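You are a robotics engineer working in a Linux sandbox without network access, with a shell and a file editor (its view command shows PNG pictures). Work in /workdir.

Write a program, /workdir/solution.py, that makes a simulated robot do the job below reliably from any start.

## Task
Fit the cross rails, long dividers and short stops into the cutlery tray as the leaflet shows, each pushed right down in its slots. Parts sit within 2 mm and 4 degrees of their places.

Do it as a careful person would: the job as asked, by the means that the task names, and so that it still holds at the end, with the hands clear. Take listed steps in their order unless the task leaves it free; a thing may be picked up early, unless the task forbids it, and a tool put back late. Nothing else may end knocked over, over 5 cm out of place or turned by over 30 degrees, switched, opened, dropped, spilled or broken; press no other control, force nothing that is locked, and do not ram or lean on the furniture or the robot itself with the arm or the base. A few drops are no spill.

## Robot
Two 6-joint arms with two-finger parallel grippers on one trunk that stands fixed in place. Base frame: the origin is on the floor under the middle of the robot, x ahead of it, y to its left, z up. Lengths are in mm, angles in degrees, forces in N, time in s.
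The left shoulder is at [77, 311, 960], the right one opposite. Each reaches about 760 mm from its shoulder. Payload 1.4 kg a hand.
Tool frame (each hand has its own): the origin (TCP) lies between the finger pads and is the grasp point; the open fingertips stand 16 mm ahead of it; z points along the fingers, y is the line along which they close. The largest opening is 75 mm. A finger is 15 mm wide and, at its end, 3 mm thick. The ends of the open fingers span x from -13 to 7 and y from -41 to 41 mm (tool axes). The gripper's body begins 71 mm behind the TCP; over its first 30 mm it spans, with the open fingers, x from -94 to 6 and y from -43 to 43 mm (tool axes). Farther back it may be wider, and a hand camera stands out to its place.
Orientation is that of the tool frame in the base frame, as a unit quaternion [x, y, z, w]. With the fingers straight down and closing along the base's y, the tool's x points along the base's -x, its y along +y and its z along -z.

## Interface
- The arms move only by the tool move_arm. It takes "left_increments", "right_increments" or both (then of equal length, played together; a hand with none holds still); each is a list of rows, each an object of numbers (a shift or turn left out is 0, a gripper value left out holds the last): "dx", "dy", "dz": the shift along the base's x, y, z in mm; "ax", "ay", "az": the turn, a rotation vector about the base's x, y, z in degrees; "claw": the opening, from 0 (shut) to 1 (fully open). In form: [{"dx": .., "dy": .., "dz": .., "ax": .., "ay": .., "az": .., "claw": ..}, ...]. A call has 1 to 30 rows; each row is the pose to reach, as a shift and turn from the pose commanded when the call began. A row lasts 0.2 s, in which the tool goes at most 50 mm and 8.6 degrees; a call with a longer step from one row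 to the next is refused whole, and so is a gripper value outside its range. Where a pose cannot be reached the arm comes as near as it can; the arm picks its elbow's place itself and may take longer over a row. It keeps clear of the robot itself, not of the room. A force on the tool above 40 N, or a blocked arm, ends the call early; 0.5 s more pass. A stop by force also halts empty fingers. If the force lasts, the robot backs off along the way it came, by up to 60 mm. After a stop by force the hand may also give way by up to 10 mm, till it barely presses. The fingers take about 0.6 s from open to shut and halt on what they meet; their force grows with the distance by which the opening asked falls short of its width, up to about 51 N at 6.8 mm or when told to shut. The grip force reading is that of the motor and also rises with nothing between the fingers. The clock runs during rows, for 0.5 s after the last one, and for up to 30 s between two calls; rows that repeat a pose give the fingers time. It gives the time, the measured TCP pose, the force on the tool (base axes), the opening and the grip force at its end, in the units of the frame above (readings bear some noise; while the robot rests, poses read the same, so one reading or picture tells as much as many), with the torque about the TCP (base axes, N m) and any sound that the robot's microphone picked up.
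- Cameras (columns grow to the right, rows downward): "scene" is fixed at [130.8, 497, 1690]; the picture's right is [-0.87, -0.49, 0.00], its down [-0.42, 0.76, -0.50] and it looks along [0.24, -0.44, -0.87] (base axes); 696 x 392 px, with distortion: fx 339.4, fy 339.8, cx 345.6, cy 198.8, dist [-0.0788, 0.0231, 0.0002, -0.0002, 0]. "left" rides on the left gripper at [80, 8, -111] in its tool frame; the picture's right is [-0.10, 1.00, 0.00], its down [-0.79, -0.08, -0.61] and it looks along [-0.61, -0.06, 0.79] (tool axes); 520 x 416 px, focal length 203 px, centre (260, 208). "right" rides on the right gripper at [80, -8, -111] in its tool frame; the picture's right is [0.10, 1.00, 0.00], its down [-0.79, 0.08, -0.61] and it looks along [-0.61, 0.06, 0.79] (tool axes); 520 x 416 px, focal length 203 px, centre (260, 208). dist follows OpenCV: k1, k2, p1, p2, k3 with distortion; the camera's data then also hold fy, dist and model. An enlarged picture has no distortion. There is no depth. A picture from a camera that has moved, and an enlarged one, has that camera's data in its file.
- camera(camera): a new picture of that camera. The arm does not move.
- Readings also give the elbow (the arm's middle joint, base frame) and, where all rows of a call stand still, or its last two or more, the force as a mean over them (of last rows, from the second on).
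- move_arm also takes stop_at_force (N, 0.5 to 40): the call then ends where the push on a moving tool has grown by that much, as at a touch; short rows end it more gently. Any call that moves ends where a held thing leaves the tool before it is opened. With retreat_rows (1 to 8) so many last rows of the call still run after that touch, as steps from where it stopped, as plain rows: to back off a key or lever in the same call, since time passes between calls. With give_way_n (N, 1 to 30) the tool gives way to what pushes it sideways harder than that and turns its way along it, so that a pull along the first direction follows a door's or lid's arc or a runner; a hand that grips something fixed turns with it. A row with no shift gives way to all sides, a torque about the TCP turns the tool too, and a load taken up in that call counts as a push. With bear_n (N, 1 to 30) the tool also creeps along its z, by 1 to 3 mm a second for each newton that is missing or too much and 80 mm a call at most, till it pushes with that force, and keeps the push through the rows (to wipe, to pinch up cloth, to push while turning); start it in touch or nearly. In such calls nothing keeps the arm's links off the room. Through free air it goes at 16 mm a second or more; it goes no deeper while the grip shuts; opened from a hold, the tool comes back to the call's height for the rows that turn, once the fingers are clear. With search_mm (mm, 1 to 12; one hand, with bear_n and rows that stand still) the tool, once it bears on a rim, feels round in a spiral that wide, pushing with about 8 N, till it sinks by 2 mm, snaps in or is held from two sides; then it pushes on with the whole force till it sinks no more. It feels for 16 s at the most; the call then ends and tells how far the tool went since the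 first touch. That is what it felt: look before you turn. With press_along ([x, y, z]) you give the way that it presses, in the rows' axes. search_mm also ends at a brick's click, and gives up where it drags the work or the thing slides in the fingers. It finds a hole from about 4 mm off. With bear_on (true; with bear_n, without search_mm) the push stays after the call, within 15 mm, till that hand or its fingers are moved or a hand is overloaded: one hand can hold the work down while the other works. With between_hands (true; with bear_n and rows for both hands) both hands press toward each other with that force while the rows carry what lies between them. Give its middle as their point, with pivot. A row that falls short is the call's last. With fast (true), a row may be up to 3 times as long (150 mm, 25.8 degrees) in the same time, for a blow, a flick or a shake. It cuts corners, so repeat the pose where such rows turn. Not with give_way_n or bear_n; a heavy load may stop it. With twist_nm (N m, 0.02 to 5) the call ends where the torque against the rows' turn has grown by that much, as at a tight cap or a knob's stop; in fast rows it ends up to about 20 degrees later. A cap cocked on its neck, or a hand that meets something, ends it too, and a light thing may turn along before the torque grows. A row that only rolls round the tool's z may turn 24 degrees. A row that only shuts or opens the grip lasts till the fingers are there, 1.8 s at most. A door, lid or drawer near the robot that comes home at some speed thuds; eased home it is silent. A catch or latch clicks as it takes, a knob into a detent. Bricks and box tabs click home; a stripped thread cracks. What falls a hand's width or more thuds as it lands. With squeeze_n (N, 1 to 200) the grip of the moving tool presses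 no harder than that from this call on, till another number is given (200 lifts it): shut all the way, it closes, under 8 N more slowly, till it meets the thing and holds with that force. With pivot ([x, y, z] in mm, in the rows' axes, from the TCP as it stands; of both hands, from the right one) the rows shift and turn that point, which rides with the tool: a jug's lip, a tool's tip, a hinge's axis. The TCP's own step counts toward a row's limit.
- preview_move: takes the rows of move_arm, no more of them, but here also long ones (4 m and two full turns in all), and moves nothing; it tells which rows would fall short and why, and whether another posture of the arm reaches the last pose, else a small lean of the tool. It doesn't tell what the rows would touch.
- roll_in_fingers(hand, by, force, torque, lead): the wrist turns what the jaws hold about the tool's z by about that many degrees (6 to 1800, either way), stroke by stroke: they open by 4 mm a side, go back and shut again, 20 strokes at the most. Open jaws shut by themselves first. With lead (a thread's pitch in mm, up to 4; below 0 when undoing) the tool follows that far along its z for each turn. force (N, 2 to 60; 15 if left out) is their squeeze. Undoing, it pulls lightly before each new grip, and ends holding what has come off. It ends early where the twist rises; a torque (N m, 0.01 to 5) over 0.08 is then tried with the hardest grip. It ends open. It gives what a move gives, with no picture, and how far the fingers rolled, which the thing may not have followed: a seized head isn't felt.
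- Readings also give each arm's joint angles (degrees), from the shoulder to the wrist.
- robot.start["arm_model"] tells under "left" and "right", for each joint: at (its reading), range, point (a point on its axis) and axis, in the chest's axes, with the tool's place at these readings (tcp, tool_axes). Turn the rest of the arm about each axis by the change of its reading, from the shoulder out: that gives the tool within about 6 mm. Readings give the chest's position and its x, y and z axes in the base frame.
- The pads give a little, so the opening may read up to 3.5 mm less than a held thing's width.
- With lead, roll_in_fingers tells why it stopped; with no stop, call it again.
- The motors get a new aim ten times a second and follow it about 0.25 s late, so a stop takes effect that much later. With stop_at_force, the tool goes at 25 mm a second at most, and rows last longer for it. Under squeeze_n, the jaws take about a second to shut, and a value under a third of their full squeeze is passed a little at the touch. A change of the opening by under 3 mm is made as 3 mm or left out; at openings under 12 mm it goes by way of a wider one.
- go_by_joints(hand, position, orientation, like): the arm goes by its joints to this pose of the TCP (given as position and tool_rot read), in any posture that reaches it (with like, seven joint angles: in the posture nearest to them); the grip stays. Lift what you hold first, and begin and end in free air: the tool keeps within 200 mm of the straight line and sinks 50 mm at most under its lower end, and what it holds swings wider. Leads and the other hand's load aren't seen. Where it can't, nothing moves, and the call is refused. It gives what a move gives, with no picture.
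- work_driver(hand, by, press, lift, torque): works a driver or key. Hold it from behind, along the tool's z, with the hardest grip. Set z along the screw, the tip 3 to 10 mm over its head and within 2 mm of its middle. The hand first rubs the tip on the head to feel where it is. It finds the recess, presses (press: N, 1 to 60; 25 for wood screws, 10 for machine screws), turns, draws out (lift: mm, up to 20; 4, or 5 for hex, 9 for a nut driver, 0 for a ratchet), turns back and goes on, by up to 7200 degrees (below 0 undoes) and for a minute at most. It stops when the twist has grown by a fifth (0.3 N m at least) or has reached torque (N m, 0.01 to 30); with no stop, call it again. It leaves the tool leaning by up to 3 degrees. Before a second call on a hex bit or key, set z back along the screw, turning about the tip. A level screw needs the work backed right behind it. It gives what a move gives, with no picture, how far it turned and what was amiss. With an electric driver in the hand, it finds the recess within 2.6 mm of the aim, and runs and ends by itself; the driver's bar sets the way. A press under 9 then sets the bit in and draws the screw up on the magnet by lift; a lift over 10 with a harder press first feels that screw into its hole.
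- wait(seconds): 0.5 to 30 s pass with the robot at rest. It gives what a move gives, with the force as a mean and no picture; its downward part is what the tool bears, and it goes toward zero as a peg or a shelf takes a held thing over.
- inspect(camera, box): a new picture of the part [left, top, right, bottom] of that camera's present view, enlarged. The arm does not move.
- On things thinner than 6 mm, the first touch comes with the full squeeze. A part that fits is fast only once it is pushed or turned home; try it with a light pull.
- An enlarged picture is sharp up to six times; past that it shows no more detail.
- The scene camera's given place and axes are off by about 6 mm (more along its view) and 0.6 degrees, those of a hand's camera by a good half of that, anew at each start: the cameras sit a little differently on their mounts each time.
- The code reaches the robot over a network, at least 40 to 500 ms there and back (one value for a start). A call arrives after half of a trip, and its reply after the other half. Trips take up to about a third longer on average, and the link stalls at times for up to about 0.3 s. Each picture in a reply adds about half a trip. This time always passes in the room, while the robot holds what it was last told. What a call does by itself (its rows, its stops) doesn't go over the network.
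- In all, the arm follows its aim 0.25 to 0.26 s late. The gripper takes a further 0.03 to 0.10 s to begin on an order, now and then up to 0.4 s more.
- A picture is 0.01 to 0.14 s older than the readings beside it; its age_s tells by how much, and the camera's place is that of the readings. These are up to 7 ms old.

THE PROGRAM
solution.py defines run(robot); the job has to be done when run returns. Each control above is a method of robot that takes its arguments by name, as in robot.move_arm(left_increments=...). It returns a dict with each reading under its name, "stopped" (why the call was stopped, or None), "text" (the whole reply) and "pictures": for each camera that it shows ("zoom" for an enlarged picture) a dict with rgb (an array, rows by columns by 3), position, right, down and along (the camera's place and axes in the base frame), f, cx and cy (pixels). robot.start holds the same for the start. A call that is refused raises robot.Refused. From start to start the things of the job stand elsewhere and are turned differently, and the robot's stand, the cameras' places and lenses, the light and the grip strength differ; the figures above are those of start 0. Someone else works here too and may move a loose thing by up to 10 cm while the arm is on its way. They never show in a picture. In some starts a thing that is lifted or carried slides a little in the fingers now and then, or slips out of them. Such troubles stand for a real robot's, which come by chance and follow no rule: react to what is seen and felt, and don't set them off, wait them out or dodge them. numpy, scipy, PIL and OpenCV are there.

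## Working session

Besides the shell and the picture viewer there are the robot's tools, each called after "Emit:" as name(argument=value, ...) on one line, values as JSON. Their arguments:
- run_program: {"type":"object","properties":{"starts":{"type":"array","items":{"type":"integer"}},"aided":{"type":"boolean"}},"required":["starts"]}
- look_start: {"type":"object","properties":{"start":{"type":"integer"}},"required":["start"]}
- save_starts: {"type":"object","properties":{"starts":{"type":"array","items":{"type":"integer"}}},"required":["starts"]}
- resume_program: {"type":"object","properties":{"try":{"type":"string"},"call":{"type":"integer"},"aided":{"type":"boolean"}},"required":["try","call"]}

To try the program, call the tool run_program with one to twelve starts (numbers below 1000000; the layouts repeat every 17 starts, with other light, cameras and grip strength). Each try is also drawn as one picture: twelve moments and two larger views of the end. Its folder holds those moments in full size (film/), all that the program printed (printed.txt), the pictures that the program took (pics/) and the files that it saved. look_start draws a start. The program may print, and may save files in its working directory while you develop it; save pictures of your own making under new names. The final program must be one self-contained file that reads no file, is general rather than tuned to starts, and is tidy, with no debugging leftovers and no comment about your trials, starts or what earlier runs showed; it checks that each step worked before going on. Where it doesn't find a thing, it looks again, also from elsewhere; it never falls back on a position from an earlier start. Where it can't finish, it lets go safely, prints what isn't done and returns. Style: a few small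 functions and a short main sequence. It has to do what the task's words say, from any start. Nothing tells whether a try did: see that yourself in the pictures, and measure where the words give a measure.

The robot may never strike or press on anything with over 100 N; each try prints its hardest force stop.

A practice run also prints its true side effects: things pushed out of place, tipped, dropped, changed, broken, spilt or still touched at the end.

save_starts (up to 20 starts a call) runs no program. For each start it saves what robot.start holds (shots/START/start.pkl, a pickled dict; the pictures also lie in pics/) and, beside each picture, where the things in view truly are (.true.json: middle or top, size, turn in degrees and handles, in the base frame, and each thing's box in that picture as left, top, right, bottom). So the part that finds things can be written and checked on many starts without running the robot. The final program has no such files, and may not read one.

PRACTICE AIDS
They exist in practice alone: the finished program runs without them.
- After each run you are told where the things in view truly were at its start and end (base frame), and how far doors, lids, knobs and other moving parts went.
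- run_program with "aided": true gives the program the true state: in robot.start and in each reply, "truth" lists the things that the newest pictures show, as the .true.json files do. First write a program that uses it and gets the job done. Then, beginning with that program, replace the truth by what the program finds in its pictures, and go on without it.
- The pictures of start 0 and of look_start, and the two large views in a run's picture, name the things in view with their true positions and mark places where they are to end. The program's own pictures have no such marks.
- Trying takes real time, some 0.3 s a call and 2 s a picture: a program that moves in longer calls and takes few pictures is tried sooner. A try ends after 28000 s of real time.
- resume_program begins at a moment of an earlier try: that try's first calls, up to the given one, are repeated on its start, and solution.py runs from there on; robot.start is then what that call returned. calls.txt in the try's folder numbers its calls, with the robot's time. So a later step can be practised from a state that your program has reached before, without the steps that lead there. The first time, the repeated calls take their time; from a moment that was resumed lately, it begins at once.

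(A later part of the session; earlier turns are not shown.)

```bash
cd /workdir/dev && cat dbg.py exp3.py sim.py build.py st.py plans.py
```

```text
import pickle
np.set_printoptions(precision=1, suppress=True, linewidth=220)
COUNT = [0]
LOG = []
DUMP = {}


def overlay(view, movers, things, scale=1.5):
    im = cv2.resize(view.rgb.astype(np.uint8)[:, :, ::-1], None, fx=scale, fy=scale, interpolation=cv2.INTER_CUBIC)
    _, pts, nor, st, _ = visible_edges(view, movers, things)
    if len(pts) == 0:
        return im
    px = view.project(pts)
    g_, w = find_edges(view, px, nor, st, 2)
    for p, g, c in zip(px, g_, w):
        q = ((p + 0.5) * scale - 0.5) * 16
        cv2.circle(im, (int(q[0]), int(q[1])), 16, (0, 255, 0) if abs(g) < 1.2 and c > .1 else (255, 0, 255), -1, cv2.LINE_AA, 4)
    return im


def debug(tag, view=None, movers=None, things=None, **values):
    name = ''
    if view is not None:
        COUNT[0] += 1
        name = 'd%03d_%s.jpg' % (COUNT[0], tag)
        cv2.imwrite(name, overlay(view, movers, things))
        DUMP[COUNT[0]] = dict(call=view.call, eye=view.eye, free=np.packbits(view.free), movers=[things.index(m) for m in movers if m in things],
                              things=[(t.shape.name, t.pose) for t in things])
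    print('[%d]' % CALLS[0], name or tag, *['%s=%s' % (k, np.round(v, 2) if not isinstance(v, str) else v) for k, v in values.items()])


CALLS = [0]


class Logged:
    def __init__(self, robot):
        self._robot, self.start, self.Refused, self.last = robot, robot.start, robot.Refused, robot.start
        self.truth = robot.start.get('truth')

    def __getattr__(self, name):
        def call(**kw):
            CALLS[0] += 1
            reply = getattr(self._robot, name)(**kw)
            self.truth = reply.get('truth') or self.truth
            if 'time' in reply:
                self.last = reply
                extra = [l for l in reply['text'].split('\n') if l and not l.startswith(('left', 'right', 'time', 'chest', 'truth'))]
                if extra or reply['stopped']:
                    print('[%d] NOTE' % CALLS[0], reply['stopped'], extra)
            return reply
        return call


_play = Arm.play


def logged_play(self, aims, opening=None, **kw):
    before = (self.aim, self.reading)
    ok = _play(self, aims, opening, **kw)
    LOG.append((CALLS[0], self.side, before, np.array(aims), self.reading, self.joints, self.force, self.opening))
    return ok


Arm.play = logged_play


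def truth_things(th):
    S = {'cutlery tray': (TRAY, 90), 'cross rail': (RAIL, 0), 'long divider': (DIVIDER, 90), 'short stop': (STOP, 0)}
    th = th['things'] if isinstance(th, dict) else th
    return [Thing(S[t['name']][0], pose((t['centre'][0], t['centre'][1], t['foot_top_z'][0]), (0, 0, t['yaw'] + S[t['name']][1]))) for t in th if t['name'] in S]


_view = View.__init__


def view_init(self, picture, eye):
    _view(self, picture, eye)
    self.call = CALLS[0]


View.__init__ = view_init


ROBOT = []


def true_error(cell, plan):
    '''Estimated minus true middle of the part, in the seat's frame.'''
    th = ROBOT[0].truth if ROBOT else None
    if not th:
        return 0
    th = th['things'] if isinstance(th, dict) else th
    part = plan.part
    middle = apply(part.pose, (0, 0, part.shape.size[2] / 2))
    trays = [t for t in truth_things(th) if t.shape is TRAY]
    same = [t for t in th if t['name'] == part.shape.name]
    if not trays or not same:
        return 0
    true = min(same, key=lambda t: np.linalg.norm(t['centre'] - middle))
    tray = trays[0].pose
    if tray[:3, 0] @ cell.tray.pose[:3, 0] < 0:
        tray = tray @ pose(turn=(0, 0, 180))
    return np.r_[apply(inv(cell.tray.pose @ plan.seat), middle) - apply(inv(tray @ plan.seat), true['centre']), true['tilt']]


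def guarded(main):
    def run(robot):
        robot = Logged(robot)
        ROBOT.append(robot)
        try:
            main(robot)
        finally:
            pickle.dump(LOG, open('log.pkl', 'wb'))
            pickle.dump(DUMP, open('dump.pkl', 'wb'))
    return run
@guarded
def run(robot):
    cell = Cell(robot)
    things = truth_things(robot.truth)
    cell.tray = [t for t in things if t.shape is TRAY][0]
    cell.loose = [t for t in things if t.shape is not TRAY]
    print('known', len(cell.loose))
    for arm in cell.arms:
        cell.park(arm)
    for arm in cell.arms:
        cell.calibrate(arm)
        for t in truth_things(robot.truth):
            if t.shape is not TRAY and min(np.linalg.norm(t.pose[:3, 3] - p.pose[:3, 3]) for p in cell.loose) > 10:
                cell.loose.append(t)
        cell.park(arm)
    for shape in (RAIL, DIVIDER, STOP):
        seats = [seat for kind, seat in SEATS if kind is shape]
        for plan in match_parts(cell, shape, seats):
            arm = plan.arm
            if arm is None:
                print('no plan'); continue
            print('=====', shape.name, arm.side, 'cost %.1f' % plan.cost, plan.seat[:2, 3], 'width', plan.grip.width, 'lean %.0f' % np.degrees(np.arccos(-plan.grip.pose[2, 2])), plan.opening)
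            if not pick(cell, plan):
                print('pick failed'); continue
            ok = insert(cell, plan)
            print('RESULT', ok)
            if not ok:
                return
            release(plan)
            if not is_home(cell, plan) or plan.grip.short:
                press(cell, plan)
                print('HOME', is_home(cell, plan))
            cell.loose.remove(plan.part); cell.fitted.append(plan.part); plan.part.pose = cell.tray.pose @ plan.seat
    for arm in cell.arms:
        cell.park(arm)
"""Kinematic stand-in for the robot, to catch errors offline (pictures are rendered from the model)."""
import sys,pickle,numpy as np
sys.path.insert(0,'/workdir/dev')
from scipy.spatial.transform import Rotation
import build,draw
class Fake:
    class Refused(Exception): pass
    def __init__(s,V,i):
        s.V=V; s.start=pickle.load(open(f'/workdir/shots/{i}/start.pkl','rb'))
        import json
        th={}
        for c in ['scene','left','right']:
            for t in json.load(open(f'/workdir/shots/{i}/pics/000_{c}.true.json'))['things']: th[(t['name'],tuple(t['centre']))]=t
        s.start['truth']=list(th.values())
        s.things=draw.start_things(V,i)
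        s.arms={k:V.Arm(s,k) for k in ('left','right')}
        s.state=dict(s.start); s.state['text']=''; s.state['stopped']=None
    def move_arm(s,**kw):
        V=s.V
        for k,a in s.arms.items():
            rows=kw.get(k+'_increments')
            if not rows: continue
            start=a.aim
            for r in rows:
                aim=V.nudged(start,np.array([r.get(n,0) for n in ('dx','dy','dz','ax','ay','az')]))
                a.joints,miss=a.inverse(aim,a.joints,a.limits)
                if 'claw' in r:
                    a.opening=r['claw']*75
                    if a.held and a.opening>12: a.held=None
                    if r['claw']==0:
                        t=min(s.things,key=lambda t:V.clearance(a.tool[None,:3,3]+(0,0,300),[V.Thing(t.shape,V.raised(t.pose,290))]))
                        a.held=t; a.hold=V.inv(a.tool)@t.pose; a.opening=t.shape.size[1]-0.8
            a.aim=aim; a.correct(np.eye(4))
            t=a.tool; q=np.zeros(7); q[V.JOINTS]=a.joints
            s.state.update({k+'_position':t[:3,3].tolist(),k+'_tool_rot':Rotation.from_matrix(t[:3,:3]).as_quat().tolist(),k+'_joint angles':q.tolist(),k+'_gripper_width':a.opening})
        return dict(s.state)
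    def render(s,side,f,cx,cy):
        V=s.V; a=s.arms[side]; eye=a.eye
        u,v=np.meshgrid(np.arange(0,520,2)+1,np.arange(0,416,2)+1)
        d=np.stack([(u-cx)/f,(v-cy)/f,np.ones(u.shape)],-1).reshape(-1,3)*300
        c=V.cast(eye[:3,3],V.apply(eye,d),s.things)[1].reshape(208,260,3)
        import cv2
        return dict(rgb=cv2.resize(c,(520,416),interpolation=cv2.INTER_LINEAR).astype(np.uint8),f=f,cx=cx,cy=cy)
    def camera(s,camera): return {'pictures':{camera:s.render(camera,203.3,260,208)}}
    def inspect(s,camera,box):
        k=520/(box[2]-box[0]); return {'pictures':{'zoom':s.render(camera,203.3*k,(260-box[0])*k,(208-box[1])*k)}}
if __name__=='__main__':
    import os; os.makedirs('/tmp/sim',exist_ok=True); os.chdir('/tmp/sim')
    V=build.module(sys.argv[2:]); V.run(Fake(V,int(sys.argv[1])))
import sys,glob,os
d=os.path.dirname(os.path.abspath(__file__))
def source(extra=()):
    parts=[open(f).read().strip() for f in sorted(glob.glob(d+'/src/*.py'))]+[open(d+'/'+e).read().strip() for e in extra]
    return '\n\n\n'.join(parts)+'\n'
def module(extra=()):
    import types
    open('/tmp/built.py','w').write(source(extra))
    m=types.ModuleType('built'); exec(compile(source(extra),'/tmp/built.py','exec'),m.__dict__); return m
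if __name__=='__main__':
    s=source(sys.argv[1:]); compile(s,'solution.py','exec')
    open(d+'/../solution.py','w').write(s); print(len(s.split('\n')),'lines')
import sys,re
# compact view of a run's states: st.py DIR [first part] [last part]
lines=open(sys.argv[1]+'/printed.txt').read().split('\n')
a=int(sys.argv[2]) if len(sys.argv)>2 else 1; b=int(sys.argv[3]) if len(sys.argv)>3 else 99
k=0; share=''
for l in lines:
    l=re.sub(r' +',' ',l).replace('[ ','[').replace(' ]',']').replace('-0. ','0 ').replace('0. ','0 ')
    if l.startswith('====='): k+=1
    if not a<=k<=b: continue
    if '_part.jpg' in l: share=l.split('share=')[1].split()[0]; continue
    if '_eye.jpg' in l:
        if float(l.split('share=')[1].split()[0])<0.7: print(l[:90])
        continue
    if ' state ' in l: print(l.replace(' state',''),'s='+share)
    elif ' work ' in l:
        v=re.findall(r'\[([^\]]*)\]',l)[1:]
        o=v[0].split(); p=v[1].split()
        print('    -> z',o[2],'push',p[0],p[1],p[2],'shake',v[2])
    else: print(l[:170])
import sys,time; sys.path.insert(0,'/workdir/dev')
import build,sim,numpy as np
V=build.module(['dbg.py'])
for i in map(int,sys.argv[1:]):
    r=sim.Fake(V,i); cell=V.Cell(r)
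    cell.tray=[t for t in r.things if t.shape is V.TRAY][0]; cell.loose=[t for t in r.things if t.shape is not V.TRAY]
    print('start',i,cell.tray.pose[:2,3])
    for shape in (V.RAIL,V.DIVIDER,V.STOP):
        t=time.time()
        for p in V.match_parts(cell,shape,[s for k,s in V.SEATS if k is shape]):
            if p.arm is None: print('  none'); continue
            q=[p.arm.solve(x,p.arm.zero)[0][2] for x in (p.part.pose@p.take,cell.tray.pose@p.seat@p.grip.pose)]
            print('  ',shape.name,p.arm.side,'cost %.1f'%p.cost,p.seat[:2,3],p.part.pose[:2,3],'w',p.grip.width,'lean %.0f'%np.degrees(np.arccos(-p.grip.pose[2,2])),'open',p.opening,'elbow',np.round(q))
            cell.loose.remove(p.part); p.part.pose=cell.tray.pose@p.seat; cell.fitted.append(p.part)
```

```bash
cd /workdir/dev && time python3 sim.py 0 dbg.py exp3.py > /tmp/sim0.txt 2>&1; tail -30 /tmp/sim0.txt | cut -c1-200; grep -E '=====|RESULT|HOME|fail' /tmp/sim0.txt
```

```text
[326] d187_part.jpg share=0.95 moved=[ 0.1 -0.  -0.8 -0.   0.1  0. ]
[326] state x=-0.01 y=[0.8 0.8] h=[72.4 72.5] F=[-0.5  0.1  0.8] slip=[ 0.1 -0.  -0.8 -0.   0.1  0. ] err=[-249.3  -21.3   73.5    0. ]
[328] d188_eye.jpg share=0.23 moved=[ 0.  0.  0.  0. -0.  0.]
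[329] d189_eye.jpg share=0.13 moved=[ 0.  0.  0.  0.  0. -0.]
[329] d190_part.jpg share=0.97 moved=[ 0.1 -0.1 -0.1 -0.   0.   0. ]
[329] state x=-0.01 y=[0.1 0.1] h=[55.1 55.1] F=[-0.5  0.1  0.8] slip=[ 0.2 -0.1 -0.9 -0.   0.1  0. ] err=[-249.3  -21.9   56.1    0. ]
[330] work offset=[ 0.  0. 50.  0.  0.  0.] push=[ 0.   0.  -2.5  0.   0.   0. ] shake=[0 0 0]
[332] d191_eye.jpg share=0.15 moved=[ 0.  0.  0.  0. -0.  0.]
[333] d192_eye.jpg share=0.03 moved=[ 0.  0.  0.  0. -0. -0.]
[333] d193_part.jpg share=0.93 moved=[ 0.  -0.1 -0.  -0.   0.   0. ]
[333] state x=5.9 y=[11.6 11.2] h=[29.7 31.2] F=[-0.5  0.1  0.8] slip=[ 0.2 -0.1 -0.9 -0.   0.1  0. ] err=[-244.   -11.8   31.4    0. ]
[335] d194_eye.jpg share=0.18 moved=[ 0.  0.  0.  0. -0.  0.]
[336] d195_eye.jpg share=0.19 moved=[ 0.  0.  0.  0. -0. -0.]
[336] d196_part.jpg share=0.98 moved=[ 0.1 -0.  -0.1 -0.   0.   0. ]
[336] state x=0.04 y=[0.2 0.2] h=[17.1 17.1] F=[-0.5  0.1  0.8] slip=[ 0.2 -0.  -1.1 -0.   0.1  0. ] err=[-249.2  -21.9   18.1    0. ]
[337] work offset=[ 0.  0. 12.  0.  0.  0.] push=[ 0.   0.  -2.5  0.   0.   0. ] shake=[0 0 0]
[339] d197_eye.jpg share=0.09 moved=[ 0.  0.  0.  0. -0.  0.]
[340] d198_eye.jpg share=0.04 moved=[ 0.  0.  0.  0.  0. -0.]
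[340] d199_part.jpg share=0.89 moved=[ 0.  -0.1 -0.   0.   0.   0. ]
[340] state x=6.45 y=[12.5 12. ] h=[-8.2 -6.7] F=[-0.5  0.1  0.8] slip=[ 0.2 -0.1 -1.1  0.   0.1  0. ] err=[-243.5  -11.    -6.5    0. ]
RESULT True
[344] d200_eye.jpg share=0.21 moved=[ 0.  0.  0.  0. -0.  0.]
[345] d201_eye.jpg share=0.19 moved=[ 0.  0.  0.  0.  0. -0.]
[345] d202_part.jpg share=0.2 moved=[-0.  0.  0.  0.  0.  0.]
[345] state x=0.0 y=[0. 0.] h=[0. 0.] home=0.2 err=[-249.2  -22.     1.     0. ]
[351] d203_eye.jpg share=0.22 moved=[ 0.  0.  0.  0. -0.  0.]
[352] d204_eye.jpg share=0.23 moved=[ 0.  0.  0.  0. -0. -0.]
[352] d205_part.jpg share=0.13 moved=[-0.  0.  0.  0.  0.  0.]
[352] state x=0.0 y=[0. 0.] h=[0. 0.] home=0.13 err=[-249.2  -22.     1.     0. ]
HOME False
===== cross rail right cost 3.5 [-90.   0.] width 10.0 lean 20 32.0
RESULT True
HOME False
===== cross rail right cost 14.1 [-10.   0.] width 10.0 lean 45 32.0
RESULT True
HOME False
===== long divider right cost 7.7 [ 0.  51.5] width 6.0 lean 45 28.0
RESULT True
HOME False
===== long divider right cost 5.0 [0. 0.] width 6.0 lean 40 28.0
RESULT True
HOME False
===== long divider right cost 3.8 [  0.  -51.5] width 6.0 lean 30 28.0
RESULT True
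HOME False
===== short stop left cost 12.2 [95.  77.2] width 56.0 lean 45 75
RESULT True
HOME False
===== short stop left cost 11.6 [50.  25.8] width 56.0 lean 45 75
RESULT True
HOME False
===== short stop left cost 46.2 [ 95.  -25.8] width 56.0 lean 45 75
RESULT True
HOME False
===== short stop left cost 35.2 [ 50.  -77.2] width 56.0 lean 45 75
RESULT True
HOME False
real	1m19.214s
user	1m16.239s
sys	0m3.429s
```

View /workdir/start0/pics/000_scene.png

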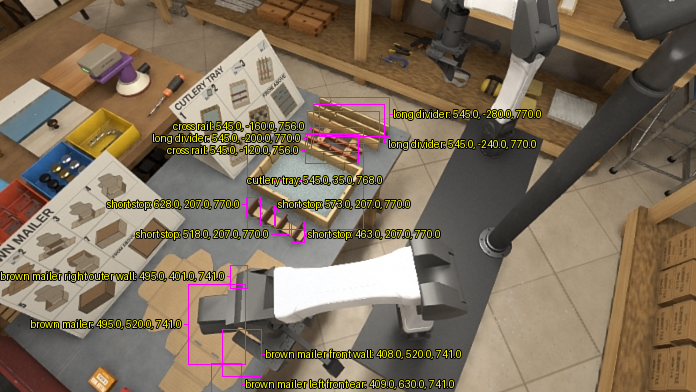

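```bash
cd /workdir/dev && python3 build.py dbg.py exp3.py
```

```text
1095 lines
```

Emit:
run_program(starts=[0,5,1], aided=true)

```text
start 0: the program ran to its end; ended at 634 s after 427 calls; force stops 0; side effects: cutlery stop3 is still touched; picture: runs/012_start0/film.png
truly, at the start (base frame, mm): cutlery tray middle [545.0, 35.0, 768.0], turned -90.0 degrees; cross rail middle [545.0, -120.0, 756.0], turned 0.0 degrees; cross rail middle [545.0, -160.0, 756.0], turned 0.0 degrees; long divider middle [545.0, -200.0, 770.0], turned -90.0 degrees; long divider middle [545.0, -240.0, 770.0], turned -90.0 degrees; long divider middle [545.0, -280.0, 770.0], turned -90.0 degrees; short stop middle [463.0, 207.0, 770.0], turned -90.0 degrees; short stop middle [518.0, 207.0, 770.0], turned -90.0 degrees; short stop middle [573.0, 207.0, 770.0], turned -90.0 degrees; short stop middle [628.0, 207.0, 770.0], turned -90.0 degrees; brown mailer front wall middle [408.0, 520.0, 741.0], turned to 0.0 degrees (shut 90.0, open 0.0); brown mailer right front ear middle [409.0, 410.0, 741.0], turned to -0.0 degrees (shut 90.0, open 0.0); brown mailer left front ear middle [409.0, 630.0, 741.0], turned to -0.0 degrees (shut 90.0, open 0.0); brown mailer middle [495.0, 520.0, 741.0], turned -90.0 degrees; brown mailer right outer wall middle [495.0, 401.0, 741.0], turned to -0.0 degrees (shut 90.0, open 0.0); brown mailer right wall top middle [495.0, 367.0, 741.0], turned to 0.0 degrees (shut 90.0, open 0.0)
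truly, at the end (base frame, mm): cutlery tray middle [545.0, 35.0, 768.0], turned -90.0 degrees; cross rail middle [535.0, 35.0, 757.0], turned 90.0 degrees; cross rail middle [455.0, 35.0, 757.0], turned 90.0 degrees; long divider middle [544.0, 86.0, 771.0], turned -90.0 degrees; long divider middle [544.0, 34.0, 771.0], turned -90.0 degrees; long divider middle [545.0, -16.0, 771.0], turned -90.0 degrees; short stop middle [641.0, 112.0, 772.0], turned -91.0 degrees; short stop middle [595.0, 60.0, 772.0], turned -90.0 degrees; short stop middle [573.0, 207.0, 770.0], turned -90.0 degrees; short stop middle [596.0, -42.0, 828.0], turned -90.0 degrees; cutlery tray leaflet middle [858.0, -66.0, 873.0], turned -92.0 degrees; brown mailer right inner wall middle [495.0, 334.0, 741.0], turned to 0.0 degrees (shut 90.0, open 0.0); brown mailer right wall top middle [495.0, 367.0, 741.0], turned to 0.0 degrees (shut 90.0, open 0.0)
truly, parts that move: brown mailer front wall turns from 90 (shut) to 0 (open) degrees: 0 at the start, 0 to 0 on the way, 0 at the end; brown mailer right front ear turns from 90 (shut) to 0 (open) degrees: -0 at the start, -0 to -0 on the way, -0 at the end; brown mailer left front ear turns from 90 (shut) to 0 (open) degrees: -0 at the start, -0 to -0 on the way, -0 at the end; brown mailer right outer wall turns from 90 (shut) to 0 (open) degrees: -0 at the start, -0 to -0 on the way, -0 at the end; brown mailer right wall top turns from 90 (shut) to 0 (open) degrees: 0 at the start, 0 to 0 on the way, 0 at the end; brown mailer right inner wall turns from 90 (shut) to 0 (open) degrees: 0 at the start, 0 to 0 on the way, 0 at the end; brown mailer right back ear turns from 90 (shut) to 0 (open) degrees: 0 at the start, 0 to 0 on the way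, 0 at the end; brown mailer right lid wing turns from 90 (shut) to 0 (open) degrees: 0 at the start, 0 to 0 on the way, 0 at the end
.9  1. ]
[410] work offset=[ 0.  0. 12.  0.  0.  0.] push=[ 0  0 -3  0  0  0] shake=[  0.    1.5 120. ]
[412] d317_eye.jpg share=0.68 moved=[ 0.1  0.1 -0.2  0.  -0.   0. ]
[413] d318_eye.jpg share=0.77 moved=[ 0.5  0.3  0.2 -0.1 -0.1  0.1]
[413] d319_part.jpg share=0.68 moved=[ 0.1  0.2 -0.1 -0.   0.   0. ]
[413] d320_part.jpg share=0.68 moved=[ 0.1  0.2 -0.1 -0.   0.   0. ]
[413] state x=-0.77 y=[-2.4 -2.2] h=[11.9 11.6] F=[-1.1  1.1  2.5] slip=[-1.6  0.2 -2.  -0.   0.6  0. ] err=[ 0.1 -0.   0.8  2. ]
[413] work offset=[ 0.  0. 12.  0.  0.  0.] push=[ 0  0 -3  0  0  0] shake=[  0.    1.9 150. ]
[415] d321_eye.jpg share=0.69 moved=[ 0.1 -0.   0.   0.   0.   0. ]
[416] d322_eye.jpg share=0.76 moved=[ 0.2  0.1  0.   0.   0.1 -0.1]
[416] d323_part.jpg share=0.74 moved=[ 0.   0.2 -0.  -0.   0.   0.1]
[416] d324_part.jpg share=0.74 moved=[ 0.   0.2 -0.  -0.   0.   0.1]
[416] state x=-0.76 y=[-2.1 -2. ] h=[11.9 11.7] F=[-1.   1.8  2.2] slip=[-1.6  0.2 -2.  -0.   0.6  0.1] err=[0.1 0.1 0.8 1. ]
[416] work offset=[ 0.  0. 12.  0.  0.  0.] push=[ 0  0 -3  0  0  0] shake=[  0.    2.2 180. ]
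[418] d325_eye.jpg share=0.67 moved=[ 0.   0.1 -0.   0.   0.   0. ]
[419] d326_eye.jpg share=0.76 moved=[-0.1 -0.4 -0.1 -0.   0.  -0.1]
[419] d327_part.jpg share=0.72 moved=[ 0.   0.2 -0.  -0.   0.   0. ]
[419] d328_part.jpg share=0.72 moved=[ 0.   0.2 -0.  -0.   0.   0. ]
[419] state x=-0.78 y=[-2.4 -2.3] h=[11.9 11.8] F=[-0.2  0.6  2.7] slip=[-1.6  0.2 -2.  -0.   0.7  0. ] err=[ 0.  -0.   0.9  2. ]
[419] work offset=[ 0.  0. 12.  0.  0.  0.] push=[ 0  0 -3  0  0  0] shake=[  0.    2.6 210. ]
[421] d329_eye.jpg share=0.68 moved=[ 0.   0.1 -0.  -0.  -0.   0. ]
[422] d330_eye.jpg share=0.76 moved=[-0.3 -0.3 -0.4  0.   0.  -0.1]
[422] d331_part.jpg share=0.83 moved=[-1.9  0.1  1.9 -0.   6.3  0. ]
[422] d332_part.jpg share=0.83 moved=[-1.9  0.1  1.9 -0.   6.3  0. ]
[422] state x=-0.83 y=[1.1 1.2] h=[11.4 11.2] F=[ 2.5 -0.9  1.7] slip=[-3.7  0.1  0.1 -0.   6.9  0. ] err=[0.  0.6 0.1 1. ]
[422] work offset=[ 0.  0. 12.  0.  0.  0.] push=[ 0  0 -3  0  0  0] shake=[  0.   3. 240.]
[426] d333_eye.jpg share=0.81 moved=[ 0.1  0.5 -0.2 -0.  -0.  -0. ]
[427] d334_eye.jpg share=0.87 moved=[-0.9 -0.2 -0.8  0.2  0.3 -0.2]
[427] d335_part.jpg share=0.9 moved=[ 1.9  0.3 -1.2  0.  -6.6  0.1]
[427] d336_part.jpg share=0.9 moved=[ 1.9  0.3 -1.2  0.  -6.6  0.1]
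[427] state x=0.4 y=[-4.1 -4.2] h=[57.6 57.5] F=[ 0.   0.2 -1.7] slip=[-1.8  0.3 -1.6  0.   0.3  0.1] err=[ 0.2 -0.4  0.4  7. ]
RESULT False

start 5: the program ran to its end; ended at 650 s after 405 calls; force stops 0; side effects: none; picture: runs/012_start5/film.png
truly, at the start (base frame, mm): cutlery tray middle [445.0, 35.0, 768.0], turned -90.0 degrees; cross rail middle [445.0, -120.0, 756.0], turned 0.0 degrees; cross rail middle [445.0, -160.0, 756.0], turned 0.0 degrees; long divider middle [445.0, -200.0, 770.0], turned -90.0 degrees; long divider middle [445.0, -240.0, 770.0], turned -90.0 degrees; long divider middle [434.0, -307.0, 765.0], turned -87.0 degrees; short stop middle [363.0, 207.0, 770.0], turned -90.0 degrees; short stop middle [418.0, 207.0, 770.0], turned -90.0 degrees; short stop middle [473.0, 207.0, 770.0], turned -90.0 degrees; short stop middle [528.0, 207.0, 770.0], turned -90.0 degrees; brown mailer right inner wall middle [395.0, 334.0, 741.0], turned to 0.0 degrees (shut 90.0, open 0.0); brown mailer right wall top middle [395.0, 367.0, 741.0], turned to 0.0 degrees (shut 90.0, open 0.0); brown mailer right front ear middle [309.0, 410.0, 741.0], turned to -0.0 degrees (shut 90.0, open 0.0); brown mailer right outer wall middle [395.0, 401.0, 741.0], turned to -0.0 degrees (shut 90.0, open 0.0); brown mailer right back ear middle [481.0, 410.0, 741.0], turned to 0.0 degrees (shut 90.0, open 0.0)
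truly, at the end (base frame, mm): cutlery tray middle [445.0, 35.0, 768.0], turned -90.0 degrees; cross rail middle [355.0, 35.0, 757.0], turned 90.0 degrees; cross rail middle [435.0, 35.0, 757.0], turned 90.0 degrees; long divider middle [445.0, 87.0, 771.0], turned -90.0 degrees; long divider middle [445.0, 35.0, 771.0], turned -90.0 degrees; long divider middle [445.0, -17.0, 771.0], turned -90.0 degrees; short stop middle [495.0, -43.0, 771.0], turned -90.0 degrees; short stop middle [494.0, 61.0, 772.0], turned -89.0 degrees; short stop middle [540.0, 10.0, 772.0], turned -90.0 degrees; short stop middle [540.0, 112.0, 771.0], turned -90.0 degrees; brown mailer right front ear middle [309.0, 410.0, 741.0], turned to -0.0 degrees (shut 90.0, open 0.0); brown mailer front wall middle [308.0, 520.0, 741.0], turned to 0.0 degrees (shut 90.0, open 0.0); brown mailer right outer wall middle [395.0, 401.0, 741.0], turned to -0.0 degrees (shut 90.0, open 0.0); brown mailer right wall top middle [395.0, 367.0, 741.0], turned to 0.0 degrees (shut 90.0, open 0.0); brown mailer right inner wall middle [395.0, 334.0, 741.0], turned to 0.0 degrees (shut 90.0, open 0.0); brown mailer middle [395.0, 520.0, 741.0], turned -90.0 degrees
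truly, parts that move: brown mailer right inner wall turns from 90 (shut) to 0 (open) degrees: 0 at the start, 0 to 0 on the way, 0 at the end; brown mailer right wall top turns from 90 (shut) to 0 (open) degrees: 0 at the start, 0 to 0 on the way, 0 at the end; brown mailer right front ear turns from 90 (shut) to 0 (open) degrees: -0 at the start, -0 to -0 on the way, -0 at the end; brown mailer right outer wall turns from 90 (shut) to 0 (open) degrees: -0 at the start, -0 to -0 on the way, -0 at the end; brown mailer right back ear turns from 90 (shut) to 0 (open) degrees: 0 at the start, 0 to 0 on the way, 0 at the end; brown mailer front wall turns from 90 (shut) to 0 (open) degrees: 0 at the start, 0 to 0 on the way, 0 at the end; brown mailer right lid wing turns from 90 (shut) to 0 (open) degrees: 0 at the start, 0 to 0 on the way, 0 at the end; brown mailer back wall turns from 90 (shut) to 0 (open) degrees: -0 at the start, -0 to -0 on the way, -0 at the end
74_part.jpg share=0.71 moved=[-0.4  0.   0.2 -0.1 -0.1 -0. ]
[379] state x=-0.26 y=[-0.7 -0.9] h=[55.6 56. ] F=[ 0.6  0.  -0.1] slip=[-1.1 -0.  -4.3 -0.1 -0.9 -0. ] err=[ 0.3  0.2 -0.2  0. ]
[380] work offset=[ 0.  0. 50.  0.  0.  0.] push=[ 0.   0.  -2.5  0.   0.   0. ] shake=[0 0 0]
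[382] d275_eye.jpg share=0.84 moved=[-0.   0.3 -0.4 -0.1 -0.  -0.1]
[383] d276_eye.jpg share=0.9 moved=[ 0.6  0.  -0.   0.   0.1  0.1]
[383] d277_part.jpg share=0.63 moved=[ 0.1  0.  -0.1 -0.1  0.  -0. ]
[383] d278_part.jpg share=0.63 moved=[ 0.1  0.  -0.1 -0.1  0.  -0. ]
[383] state x=-3.97 y=[0.4 0.1] h=[42.8 41.9] F=[ 0.2 -0.9  0.9] slip=[-1.   0.  -4.4 -0.1 -0.8 -0. ] err=[0.2 0.1 0.4 1. ]
[389] d279_eye.jpg share=0.8 moved=[-0.1 -0.9 -1.3  0.1 -0.2  0. ]
[390] d280_eye.jpg share=0.86 moved=[-1.  -0.4  0.2  0.1  0.1  0.2]
[390] d281_part.jpg share=0.58 moved=[-0.3 -0.   0.1  0.   0.1  0. ]
[390] d282_part.jpg share=0.58 moved=[-0.3 -0.   0.1  0.   0.1  0. ]
[390] state x=-0.54 y=[0.6 0.8] h=[15.6 15.4] F=[ 0.6 -0.1 -1.4] slip=[-1.3 -0.  -4.3  0.  -0.8  0. ] err=[-0.7 -0.2  0.5  0. ]
[391] work offset=[ 0.  0. 12.  0.  0.  0.] push=[ 0.   0.  -2.5  0.   0.   0. ] shake=[0 0 0]
[393] d283_eye.jpg share=0.79 moved=[-0.2 -0.1 -0.1  0.  -0.   0. ]
[394] d284_eye.jpg share=0.87 moved=[ 0.3  1.   0.2  0.1 -0.1  0.1]
[394] d285_part.jpg share=0.69 moved=[-0.3 -0.3  0.2  0.  -0.1 -0. ]
[394] d286_part.jpg share=0.69 moved=[-0.3 -0.3  0.2  0.  -0.1 -0. ]
[394] state x=-0.41 y=[-0.1 -0. ] h=[6.5 6.2] F=[1.  0.  0.6] slip=[-1.6 -0.3 -4.1  0.  -0.8 -0. ] err=[ 0.5 -0.   0.4  1. ]
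[394] work offset=[0. 0. 0. 0. 0. 0.] push=[ 0  0 -3  0  0  0] shake=[0 0 0]
[396] d287_eye.jpg share=0.78 moved=[-0.1 -0.  -0.  -0.  -0.  -0. ]
[397] d288_eye.jpg share=0.84 moved=[ 0.5 -0.1  0.6  0.   0.   0.1]
[397] d289_part.jpg share=0.62 moved=[-0.1 -0.1  0.2  0.  -0.  -0. ]
[397] d290_part.jpg share=0.62 moved=[-0.1 -0.1  0.2  0.  -0.  -0. ]
[397] state x=-0.13 y=[-0.1  0.2] h=[0.9 0.7] F=[ 0.3 -0.4  3.1] slip=[-1.7 -0.1 -3.9  0.  -0.9 -0. ] err=[ 0.7  0.  -0.2  1. ]
[397] work offset=[0. 0. 0. 0. 0. 0.] push=[ 0  0 -8  0  0  0] shake=[0 0 0]
RESULT True
[402] d291_eye.jpg share=0.79 moved=[-0.  -0.  -0.3 -0.   0.  -0. ]
[403] d292_eye.jpg share=0.9 moved=[-0.4  0.  -1.1 -0.3  0.  -0.4]
[403] d293_part.jpg share=0.94 moved=[ 0.1  0.1 -0.5 -0.1 -0.3  0. ]
[403] d294_part.jpg share=0.94 moved=[ 0.1  0.1 -0.5 -0.1 -0.3  0. ]
[403] state x=0.06 y=[0.1 0.1] h=[-0.7 -0.4] home=0.94 err=[ 0.7  0.1 -0.5  0. ]

start 1: the program ran to its end; ended at 676 s after 419 calls; force stops 0; side effects: none; picture: runs/012_start1/film.png
truly, at the start (base frame, mm): cutlery tray middle [345.0, -165.0, 768.0], turned -90.0 degrees; cross rail middle [345.0, -320.0, 756.0], turned 0.0 degrees; cross rail middle [345.0, -360.0, 756.0], turned 0.0 degrees; long divider middle [345.0, -400.0, 770.0], turned -90.0 degrees; long divider middle [345.0, -440.0, 770.0], turned -90.0 degrees; long divider middle [385.0, -504.0, 765.0], turned -89.0 degrees; short stop middle [263.0, 7.0, 770.0], turned -90.0 degrees; short stop middle [318.0, 7.0, 770.0], turned -90.0 degrees; short stop middle [373.0, 7.0, 770.0], turned -90.0 degrees; short stop middle [428.0, 7.0, 770.0], turned -90.0 degrees; brown mailer right inner wall middle [295.0, 134.0, 741.0], turned to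 0.0 degrees (shut 90.0, open 0.0); brown mailer right wall top middle [295.0, 167.0, 741.0], turned to 0.0 degrees (shut 90.0, open 0.0); brown mailer right outer wall middle [295.0, 201.0, 741.0], turned to -0.0 degrees (shut 90.0, open 0.0); brown mailer right front ear middle [209.0, 210.0, 741.0], turned to -0.0 degrees (shut 90.0, open 0.0); brown mailer right back ear middle [381.0, 210.0, 741.0], turned to 0.0 degrees (shut 90.0, open 0.0); brown mailer right lid wing middle [468.0, 220.0, 741.0], turned to 0.0 degrees (shut 90.0, open 0.0)
truly, at the end (base frame, mm): cutlery tray middle [345.0, -165.0, 768.0], turned -90.0 degrees; cross rail middle [254.0, -165.0, 757.0], turned 90.0 degrees; cross rail middle [334.0, -165.0, 757.0], turned 90.0 degrees; long divider middle [344.0, -114.0, 771.0], turned -90.0 degrees; long divider middle [344.0, -165.0, 771.0], turned -90.0 degrees; long divider middle [345.0, -216.0, 771.0], turned -90.0 degrees; short stop middle [438.0, -88.0, 772.0], turned -91.0 degrees; short stop middle [394.0, -139.0, 771.0], turned -90.0 degrees; short stop middle [439.0, -190.0, 772.0], turned -90.0 degrees; short stop middle [395.0, -243.0, 771.0], turned -90.0 degrees; brown mailer left outer wall middle [295.0, 439.0, 741.0], turned to -0.0 degrees (shut 90.0, open 0.0); brown mailer left wall top middle [295.0, 473.0, 741.0], turned to 0.0 degrees (shut 90.0, open 0.0); brown mailer left inner wall middle [295.0, 506.0, 741.0], turned to 0.0 degrees (shut 90.0, open 0.0); brown mailer middle [295.0, 320.0, 741.0], turned -90.0 degrees; brown mailer left back ear middle [381.0, 430.0, 741.0], turned to 0.0 degrees (shut 90.0, open 0.0); brown mailer front wall middle [208.0, 320.0, 741.0], turned to 0.0 degrees (shut 90.0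, open 0.0)
truly, parts that move: brown mailer right inner wall turns from 90 (shut) to 0 (open) degrees: 0 at the start, 0 to 0 on the way, 0 at the end; brown mailer right wall top turns from 90 (shut) to 0 (open) degrees: 0 at the start, 0 to 0 on the way, 0 at the end; brown mailer right outer wall turns from 90 (shut) to 0 (open) degrees: -0 at the start, -0 to -0 on the way, -0 at the end; brown mailer right front ear turns from 90 (shut) to 0 (open) degrees: -0 at the start, -0 to -0 on the way, -0 at the end; brown mailer right back ear turns from 90 (shut) to 0 (open) degrees: 0 at the start, 0 to 0 on the way, 0 at the end; brown mailer right lid wing turns from 90 (shut) to 0 (open) degrees: 0 at the start, 0 to 0 on the way, 0 at the end; brown mailer left outer wall turns from 90 (shut) to 0 (open) degrees: -0 at the start, -0 to -0 on the way, -0 at the end; brown mailer left inner wall turns from 90 (shut) to 0 (open) degrees: 0 at the start, 0 to 0 on the way, 0 at the end
 d310_part.jpg share=0.82 moved=[-0.   0.1  0.  -0.  -0.  -0.2]
[397] state x=0.49 y=[0.8 0.8] h=[45.9 46.2] F=[-1.9 -0.8 -0.3] slip=[ 0.8  0.1 -2.1 -0.  -0.8 -0.2] err=[ 0.1 -0.2  0.   0. ]
[400] d311_eye.jpg share=0.84 moved=[-1.2  0.   0.8  0.1 -0.1  0.1]
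[401] d312_eye.jpg share=0.93 moved=[-0.3 -1.4 -0.4 -0.1  0.1 -0.1]
[401] d313_part.jpg share=0.56 moved=[ 0.1 -0.1 -0.1 -0.   0.  -0.1]
[401] d314_part.jpg share=0.56 moved=[ 0.1 -0.1 -0.1 -0.   0.  -0.1]
[401] state x=-0.53 y=[0.2 0.2] h=[16.3 16.3] F=[-1.2 -1.1  1.7] slip=[ 0.9 -0.1 -2.3 -0.  -0.7 -0.1] err=[-0.8 -0.8  0.3  0. ]
[402] work offset=[ 0.  0. 12.  0.  0.  0.] push=[ 0.   0.  -2.5  0.   0.   0. ] shake=[0 0 0]
[404] d315_eye.jpg share=0.81 moved=[-0.6 -0.1  0.2 -0.  -0.1  0. ]
[405] d316_eye.jpg share=0.94 moved=[ 0.6  0.5  0.4  0.1 -0.1 -0. ]
[405] d317_part.jpg share=0.41 moved=[ 0.1 -0.1  0.1  0.   0.  -0. ]
[405] d318_part.jpg share=0.41 moved=[ 0.1 -0.1  0.1  0.   0.  -0. ]
[405] state x=0.12 y=[-0.2 -0.3] h=[10.2 10.3] F=[0.7 0.2 1.3] slip=[ 0.9 -0.1 -2.2  0.  -0.7 -0. ] err=[-0.2 -1.1  0.3  0. ]
[405] work offset=[ 0.  0. 12.  0.  0.  0.] push=[ 0  0 -3  0  0  0] shake=[  0.    1.5 120. ]
[407] d319_eye.jpg share=0.82 moved=[ 1.2 -0.3 -0.2 -0.1  0.2 -0.2]
[408] d320_eye.jpg share=0.97 moved=[ 0.9  1.1  0.1  0.1 -0.1  0.2]
[408] d321_part.jpg share=0.47 moved=[-0.   0.1 -0.   0.   0.  -0. ]
[408] d322_part.jpg share=0.47 moved=[-0.   0.1 -0.   0.   0.  -0. ]
[408] state x=0.11 y=[-0.1 -0.1] h=[6.7 6.7] F=[0.  0.4 0.1] slip=[ 0.9  0.1 -2.2  0.  -0.7 -0. ] err=[-0.1 -0.   0.7  0. ]
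[408] work offset=[0. 0. 0. 0. 0. 0.] push=[ 0  0 -3  0  0  0] shake=[0 0 0]
[410] d323_eye.jpg share=0.87 moved=[ 0.1  0.5  0.5 -0.   0.1  0. ]
[411] d324_eye.jpg share=0.95 moved=[-0.2 -0.8  0.4 -0.1  0.1  0.1]
[411] d325_part.jpg share=0.81 moved=[-2.2  0.1  2.1  0.  -4.2 -0. ]
[411] d326_part.jpg share=0.81 moved=[-2.2  0.1  2.1  0.  -4.2 -0. ]
[411] state x=5.48 y=[-0.2 -0.2] h=[-2.4  1.6] F=[-1.   0.1  5. ] slip=[-1.1  0.1 -0.1  0.  -4.9 -0. ] err=[ 3.4 -0.1 -1.4  0. ]
[411] work offset=[0. 0. 0. 0. 0. 0.] push=[ 0  0 -8  0  0  0] shake=[0 0 0]
RESULT True
[416] d327_eye.jpg share=0.87 moved=[-0.4 -0.3  0.2  0.  -0.1 -0. ]
[417] d328_eye.jpg share=0.92 moved=[ 0.   1.4 -0.9  0.1  0.2  0. ]
[417] d329_part.jpg share=0.58 moved=[-0.   0.1  0.4 -0.1 -0.1  0. ]
[417] d330_part.jpg share=0.58 moved=[-0.   0.1  0.4 -0.1 -0.1  0. ]
[417] state x=-0.04 y=[0.1 0.1] h=[0.3 0.4] home=0.58 err=[0.7 0.1 0.4 0. ]
```

```bash
cd /workdir; python3 dev/st.py runs/012_start0 6 9 | cut -c1-190
```

```text
===== short stop left cost 13.4 [95. 77.2] width 56.0 lean 45 75
[209] shut miss=[0.2 -0.1 -0.3 0.1 0.1 -0.1] w=55.3
[212] post tool=[345.2 3.6 1032.1] heading=15.0 joints=[54.2 5.6 94.3 41.4 116. 27.8] cost=8.83 options=27
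[215] x=3.08 y=[3.2 2.9] h=[73.8 73.5] F=[-3.4 1.3 -0.2] slip=[-0.1 0.2 -1.7 0 0.4 0.] err=[0.5 -1.1 -0.3 0.] s=0.77
[222] x=0.38 y=[0.2 0.2] h=[52.7 52.7] F=[-4.3 2. -0.6] slip=[-0.1 0.1 -1.3 0 0.5 -0.] err=[-0.3 -0.8 -0.3 1.] s=0.67
    -> z 50 push 0 0 -2.5 shake 0 0 0
[226] x=0.47 y=[8.3 8.2] h=[37.9 38.3] F=[-0.4 0.1 0.2] slip=[-0.1 0.1 -1.2 0 0.5 -0.] err=[0.6 -0.6 0.1 1.] s=0.73
[232] x=-0.44 y=[0.7 0.8] h=[16.3 16.4] F=[-0.8 1.3 -0.3] slip=[0.1 0.1 -1.9 0 0.6 -0.] err=[0.8 0.7 0.3 1.] s=0.6
    -> z 12. push 0 0 -2.5 shake 0 0 0
[236] x=-0.28 y=[0.9 1.] h=[10.3 10.4] F=[-0.8 0.6 1.3] slip=[0.1 0.1 -2. 0 0.6 0.] err=[-0.1 0.9 0.3 1.] s=0.54
    -> z 12. push 0 0 -3 shake 0 1.5 120.
[239] x=0.11 y=[7.9 7.9] h=[10.1 10.8] F=[-1.5 1.7 3.1] slip=[0.1 -0.1 -3.7 0 6.8 -0.] err=[0.1 6.3 1.3 1.] s=0.71
    -> z 12. push 0 0 -3 shake 0 1.9 150.
[243] x=0.98 y=[3.6 3.8] h=[8.6 10.1] F=[-1.9 0.5 4.9] slip=[0.3 0.1 -3.6 0 6.8 0.] err=[0.6 5.4 0.3 6.] s=0.72
RESULT True
[248] x=-0.12 y=[0 0.] h=[0 -0.2] home=0.72 err=[0.2 2. -1.1 4.] s=0.72
[257] x=-0.13 y=[0 0.] h=[-0.2 -0.2] home=0.74 err=[0.1 2. -1.2 3.] s=0.74
HOME True
===== short stop left cost 11.6 [50 25.8] width 56.0 lean 45 75
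[265] shut miss=[0.3 0.3 0.2 -0.1 0.3 0.1] w=55.3
[268] post tool=[351.7 -82.6 1031.9] heading=30.0 joints=[38.4 -10.4 111.2 33.8 95.2 4.] cost=8.84 options=29
[271] x=3.49 y=[0.2 -0.1] h=[73.9 73.4] F=[-2.3 2.3 -0.7] slip=[-0.7 0.4 -0.2 0 0.8 0.1] err=[0.4 -0.1 0.7 1.] s=0.8
[275] x=0.98 y=[-0.5 -0.3] h=[55. 55.] F=[1.5 -1.6 0.4] slip=[-0.7 0.3 -0.2 -0.1 0.8 0.1] err=[0.8 -0.4 0 1.] s=0.79
    -> z 50 push 0 0 -2.5 shake 0 0 0
[279] x=1.85 y=[1.3 1.2] h=[43.4 43.8] F=[1. 0.3 0.1] slip=[-0.8 0.3 -0.2 -0.1 0.8 0.1] err=[0.4 0.1 0.6 1.] s=0.84
[283] x=-0.05 y=[-0.1 -0.1] h=[17.5 17.4] F=[0.3 -0.4 1.1] slip=[-0.7 0.3 0.1 0 0.8 0.1] err=[0.7 -0.1 0.5 1.] s=0.78
    -> z 12. push 0 0 -2.5 shake 0 0 0
[287] x=-0.03 y=[0.3 0.3] h=[8.4 8.5] F=[0.7 -0.1 0.1] slip=[-0.8 0.2 -0.1 0 0.8 0.] err=[0.7 -0.8 0.5 1.] s=0.66
RESULT True
[292] x=-0.16 y=[0 0.] h=[0 0.] home=0.86 err=[0.6 0 -1. 0.] s=0.86
[300] x=-0.03 y=[0 -0.] h=[-0.1 0.1] home=0.78 err=[0.7 0 -1. 1.] s=0.78
HOME True
no plan
===== short stop left cost 55.5 [50 -77.2] width 56.0 lean 45 75
[308] shut miss=[-0.9 0.3 -1. -0.2 0.3 -0.2] w=55.3
[311] post tool=[393.9 -184.7 1031.7] heading=45.0 joints=[11. -8.8 109. 39.7 66. -27.6] cost=9.81 options=30
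[314] x=5.93 y=[-2.8 -3.6] h=[71.8 71.9] F=[-2.2 2.5 -0.6] slip=[-1.5 0.3 -1.6 0 0.1 0.] err=[0.6 -0.1 0.9 1.] s=0.89
[320] x=-0.34 y=[0.2 0.3] h=[55.4 55.4] F=[-1.4 0.5 -0.6] slip=[-1.6 0.3 -1.5 0 0.2 0.1] err=[0.4 0.2 0.4 1.] s=0.93
    -> z 50 push 0 0 -2.5 shake 0 0 0
[324] x=0.83 y=[7.2 6.9] h=[35.9 36.4] F=[-1.7 1.2 -0.2] slip=[-1.6 0.3 -1.6 0 0.2 0.1] err=[0.3 -0.7 0.1 1.] s=0.78
[327] x=-0.58 y=[0.8 0.8] h=[17.9 18.] F=[0.4 -0.8 0.] slip=[-1.6 0.2 -1.8 0 0.3 0.] err=[0.1 -0.2 0.9 1.] s=0.78
    -> z 12. push 0 0 -2.5 shake 0 0 0
[331] x=-0.72 y=[-0.3 -0.3] h=[11.9 12.] F=[0.9 -1.4 3.6] slip=[-1.7 0.2 -1.9 0 0.3 0.] err=[0 -0.1 1. 1.] s=0.72
    -> z 12. push 0 0 -3 shake 0 1.5 120.
[334] x=-0.7 y=[-2.1 -2.1] h=[11.9 11.7] F=[0.8 -0.9 2.1] slip=[-1.6 0.2 -1.9 0 0.4 0.] err=[0.2 0.1 0.8 1.] s=0.69
    -> z 12. push 0 0 -3 shake 0 1.9 150.
[337] x=-0.77 y=[-2.3 -2.4] h=[12. 12.] F=[-2. 1.4 2.2] slip=[-1.6 0.2 -2. 0 0.4 0.] err=[0 -0.1 1. 2.] s=0.74
    -> z 12. push 0 0 -3 shake 0 2.2 180.
[339] d245_eye.jpg share=0.69 moved=[-0.2 0.2 -0.2 0 0 0.]
[340] x=-0.67 y=[-2.1 -2.1] h=[12. 12.1] F=[-2.5 2.4 2.5] slip=[-1.5 0.2 -2.1 0 0.5 0.] err=[0 0.1 1.1 2.] s=0.75
    -> z 12. push 0 0 -3 shake 0 2.6 210.
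[343] x=-0.66 y=[-2.2 -2.] h=[12. 12.1] F=[-5.3 4.1 2.7] slip=[-1.6 0.2 -2. 0 0.5 0.] err=[0.1 0.1 1. 2.] s=0.69
    -> z 12. push 0 0 -3 shake 0 3. 240.
[347] x=-0.16 y=[-1.1 -1.3] h=[55.7 56.] F=[-3.3 3.4 -0.5] slip=[-1.8 0.3 -1.5 0 0.3 0.1] err=[0.5 0 0.9 2.] s=0.88
[351] x=-1.3 y=[-0.1 -0.1] h=[55.4 55.3] F=[0.3 -0.2 0.3] slip=[-1.7 0.3 -1.6 0 0.3 0.] err=[0.5 0 0.3 1.] s=0.88
[354] x=-0.86 y=[0.4 0.4] h=[55.4 55.5] F=[-2. 1.6 -0.4] slip=[-1.7 0.3 -1.5 0 0.3 0.1] err=[-0.1 -0.6 0.4 1.] s=0.89
    -> z 50 push 0 0 -2.5 shake 0 0 0
[358] x=0.78 y=[7. 6.7] h=[37. 37.5] F=[-0.8 -0.9 0.3] slip=[-1.6 0.3 -1.6 0 0.3 0.] err=[0.3 0.1 0.3 1.] s=0.77
[365] x=-0.61 y=[-0.6 -0.7] h=[18. 18.] F=[1.8 -1. 0.5] slip=[-1.6 0.2 -1.8 0 0.4 0.] err=[0.1 0.4 0 1.] s=0.73
    -> z 12. push 0 0 -2.5 shake 0 0 0
[369] x=0.75 y=[0.1 0.2] h=[11.6 11.6] F=[0.2 -0.8 4.] slip=[-1.7 0.3 -1.8 0 0.4 0.] err=[0.5 0.1 0.6 1.] s=0.68
    -> z 12. push 0 0 -3 shake 0 1.5 120.
[372] x=0.69 y=[-0.8 -0.7] h=[11.5 11.3] F=[0.6 -0.7 3.4] slip=[-1.7 0.3 -1.9 0 0.4 0.] err=[0.5 0.3 0.4 1.] s=0.72
    -> z 12. push 0 0 -3 shake 0 1.9 150.
[375] x=0.64 y=[-1.8 -1.9] h=[11.5 11.4] F=[-2.9 2.9 3.1] slip=[-1.6 0.2 -1.9 0 0.5 0.] err=[0.5 0.3 0.5 1.] s=0.67
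    -> z 12. push 0 0 -3 shake 0 2.2 180.
[378] x=0.7 y=[-1.7 -1.7] h=[11.6 11.5] F=[-4.5 4.2 3.1] slip=[-1.7 0.2 -1.9 0 0.5 0.] err=[0.5 0.4 0.6 1.] s=0.68
    -> z 12. push 0 0 -3 shake 0 2.6 210.
[380] d289_eye.jpg share=0.69 moved=[-0.1 0.1 0 0 0 0.]
[381] x=0.69 y=[-1.8 -1.9] h=[11.6 11.4] F=[0.6 -1.4 3.5] slip=[-1.6 0.3 -1.9 0 0.5 0.] err=[0.5 0.3 0.5 1.] s=0.71
    -> z 12. push 0 0 -3 shake 0 3. 240.
[385] x=1.3 y=[1.9 1.8] h=[50.8 50.8] F=[0.3 0.1 -1.1] slip=[-1.8 0.2 -1.4 0 0.4 0.1] err=[0 -0.5 0.8 0.] s=0.85
[392] x=1.67 y=[-1.4 -1.4] h=[56.4 56.6] F=[1.4 -0.7 0.] slip=[-1.8 0.3 -1.4 0 0.5 0.1] err=[0.3 -0.4 0.5 1.] s=0.9
[397] x=0.06 y=[-0.1 -0.1] h=[55.1 55.1] F=[-0.9 0.8 -0.6] slip=[-1.8 0.3 -1.5 0 0.4 0.] err=[-0.2 -0.1 0.1 1.] s=0.88
    -> z 50 push 0 0 -2.5 shake 0 0 0
[401] x=0.8 y=[7.1 6.5] h=[36.9 37.2] F=[0.5 -0.6 0.6] slip=[-1.8 0.3 -1.5 0 0.5 0.] err=[0.4 0.2 0.1 1.] s=0.79
[406] x=-0.02 y=[1. 1.] h=[15.6 15.9] F=[-1.5 2.1 -0.3] slip=[-1.7 0.1 -1.9 0 0.5 0.] err=[-0.4 -0.1 0.7 1.] s=0.73
    -> z 12. push 0 0 -2.5 shake 0 0 0
[410] x=-0.73 y=[-0.1 -0.2] h=[12. 11.9] F=[0.4 -0.4 4.2] slip=[-1.7 0.2 -1.9 0 0.6 0.] err=[0 0 0.9 1.] s=0.74
    -> z 12. push 0 0 -3 shake 0 1.5 120.
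[412] d317_eye.jpg share=0.68 moved=[0.1 0.1 -0.2 0 0 0.]
[413] x=-0.77 y=[-2.4 -2.2] h=[11.9 11.6] F=[-1.1 1.1 2.5] slip=[-1.6 0.2 -2. 0 0.6 0.] err=[0.1 0 0.8 2.] s=0.68
    -> z 12. push 0 0 -3 shake 0 1.9 150.
[415] d321_eye.jpg share=0.69 moved=[0.1 0 0 0 0 0.]
[416] x=-0.76 y=[-2.1 -2.] h=[11.9 11.7] F=[-1. 1.8 2.2] slip=[-1.6 0.2 -2. 0 0.6 0.1] err=[0.1 0.1 0.8 1.] s=0.74
    -> z 12. push 0 0 -3 shake 0 2.2 180.
[418] d325_eye.jpg share=0.67 moved=[0 0.1 0 0 0 0.]
[419] x=-0.78 y=[-2.4 -2.3] h=[11.9 11.8] F=[-0.2 0.6 2.7] slip=[-1.6 0.2 -2. 0 0.7 0.] err=[0 0 0.9 2.] s=0.72
    -> z 12. push 0 0 -3 shake 0 2.6 210.
[421] d329_eye.jpg share=0.68 moved=[0 0.1 0 0 0 0.]
[422] x=-0.83 y=[1.1 1.2] h=[11.4 11.2] F=[2.5 -0.9 1.7] slip=[-3.7 0.1 0.1 0 6.9 0.] err=[0 0.6 0.1 1.] s=0.83
    -> z 12. push 0 0 -3 shake 0 3. 240.
[427] x=0.4 y=[-4.1 -4.2] h=[57.6 57.5] F=[0 0.2 -1.7] slip=[-1.8 0.3 -1.6 0 0.3 0.1] err=[0.2 -0.4 0.4 7.] s=0.9
RESULT False
```

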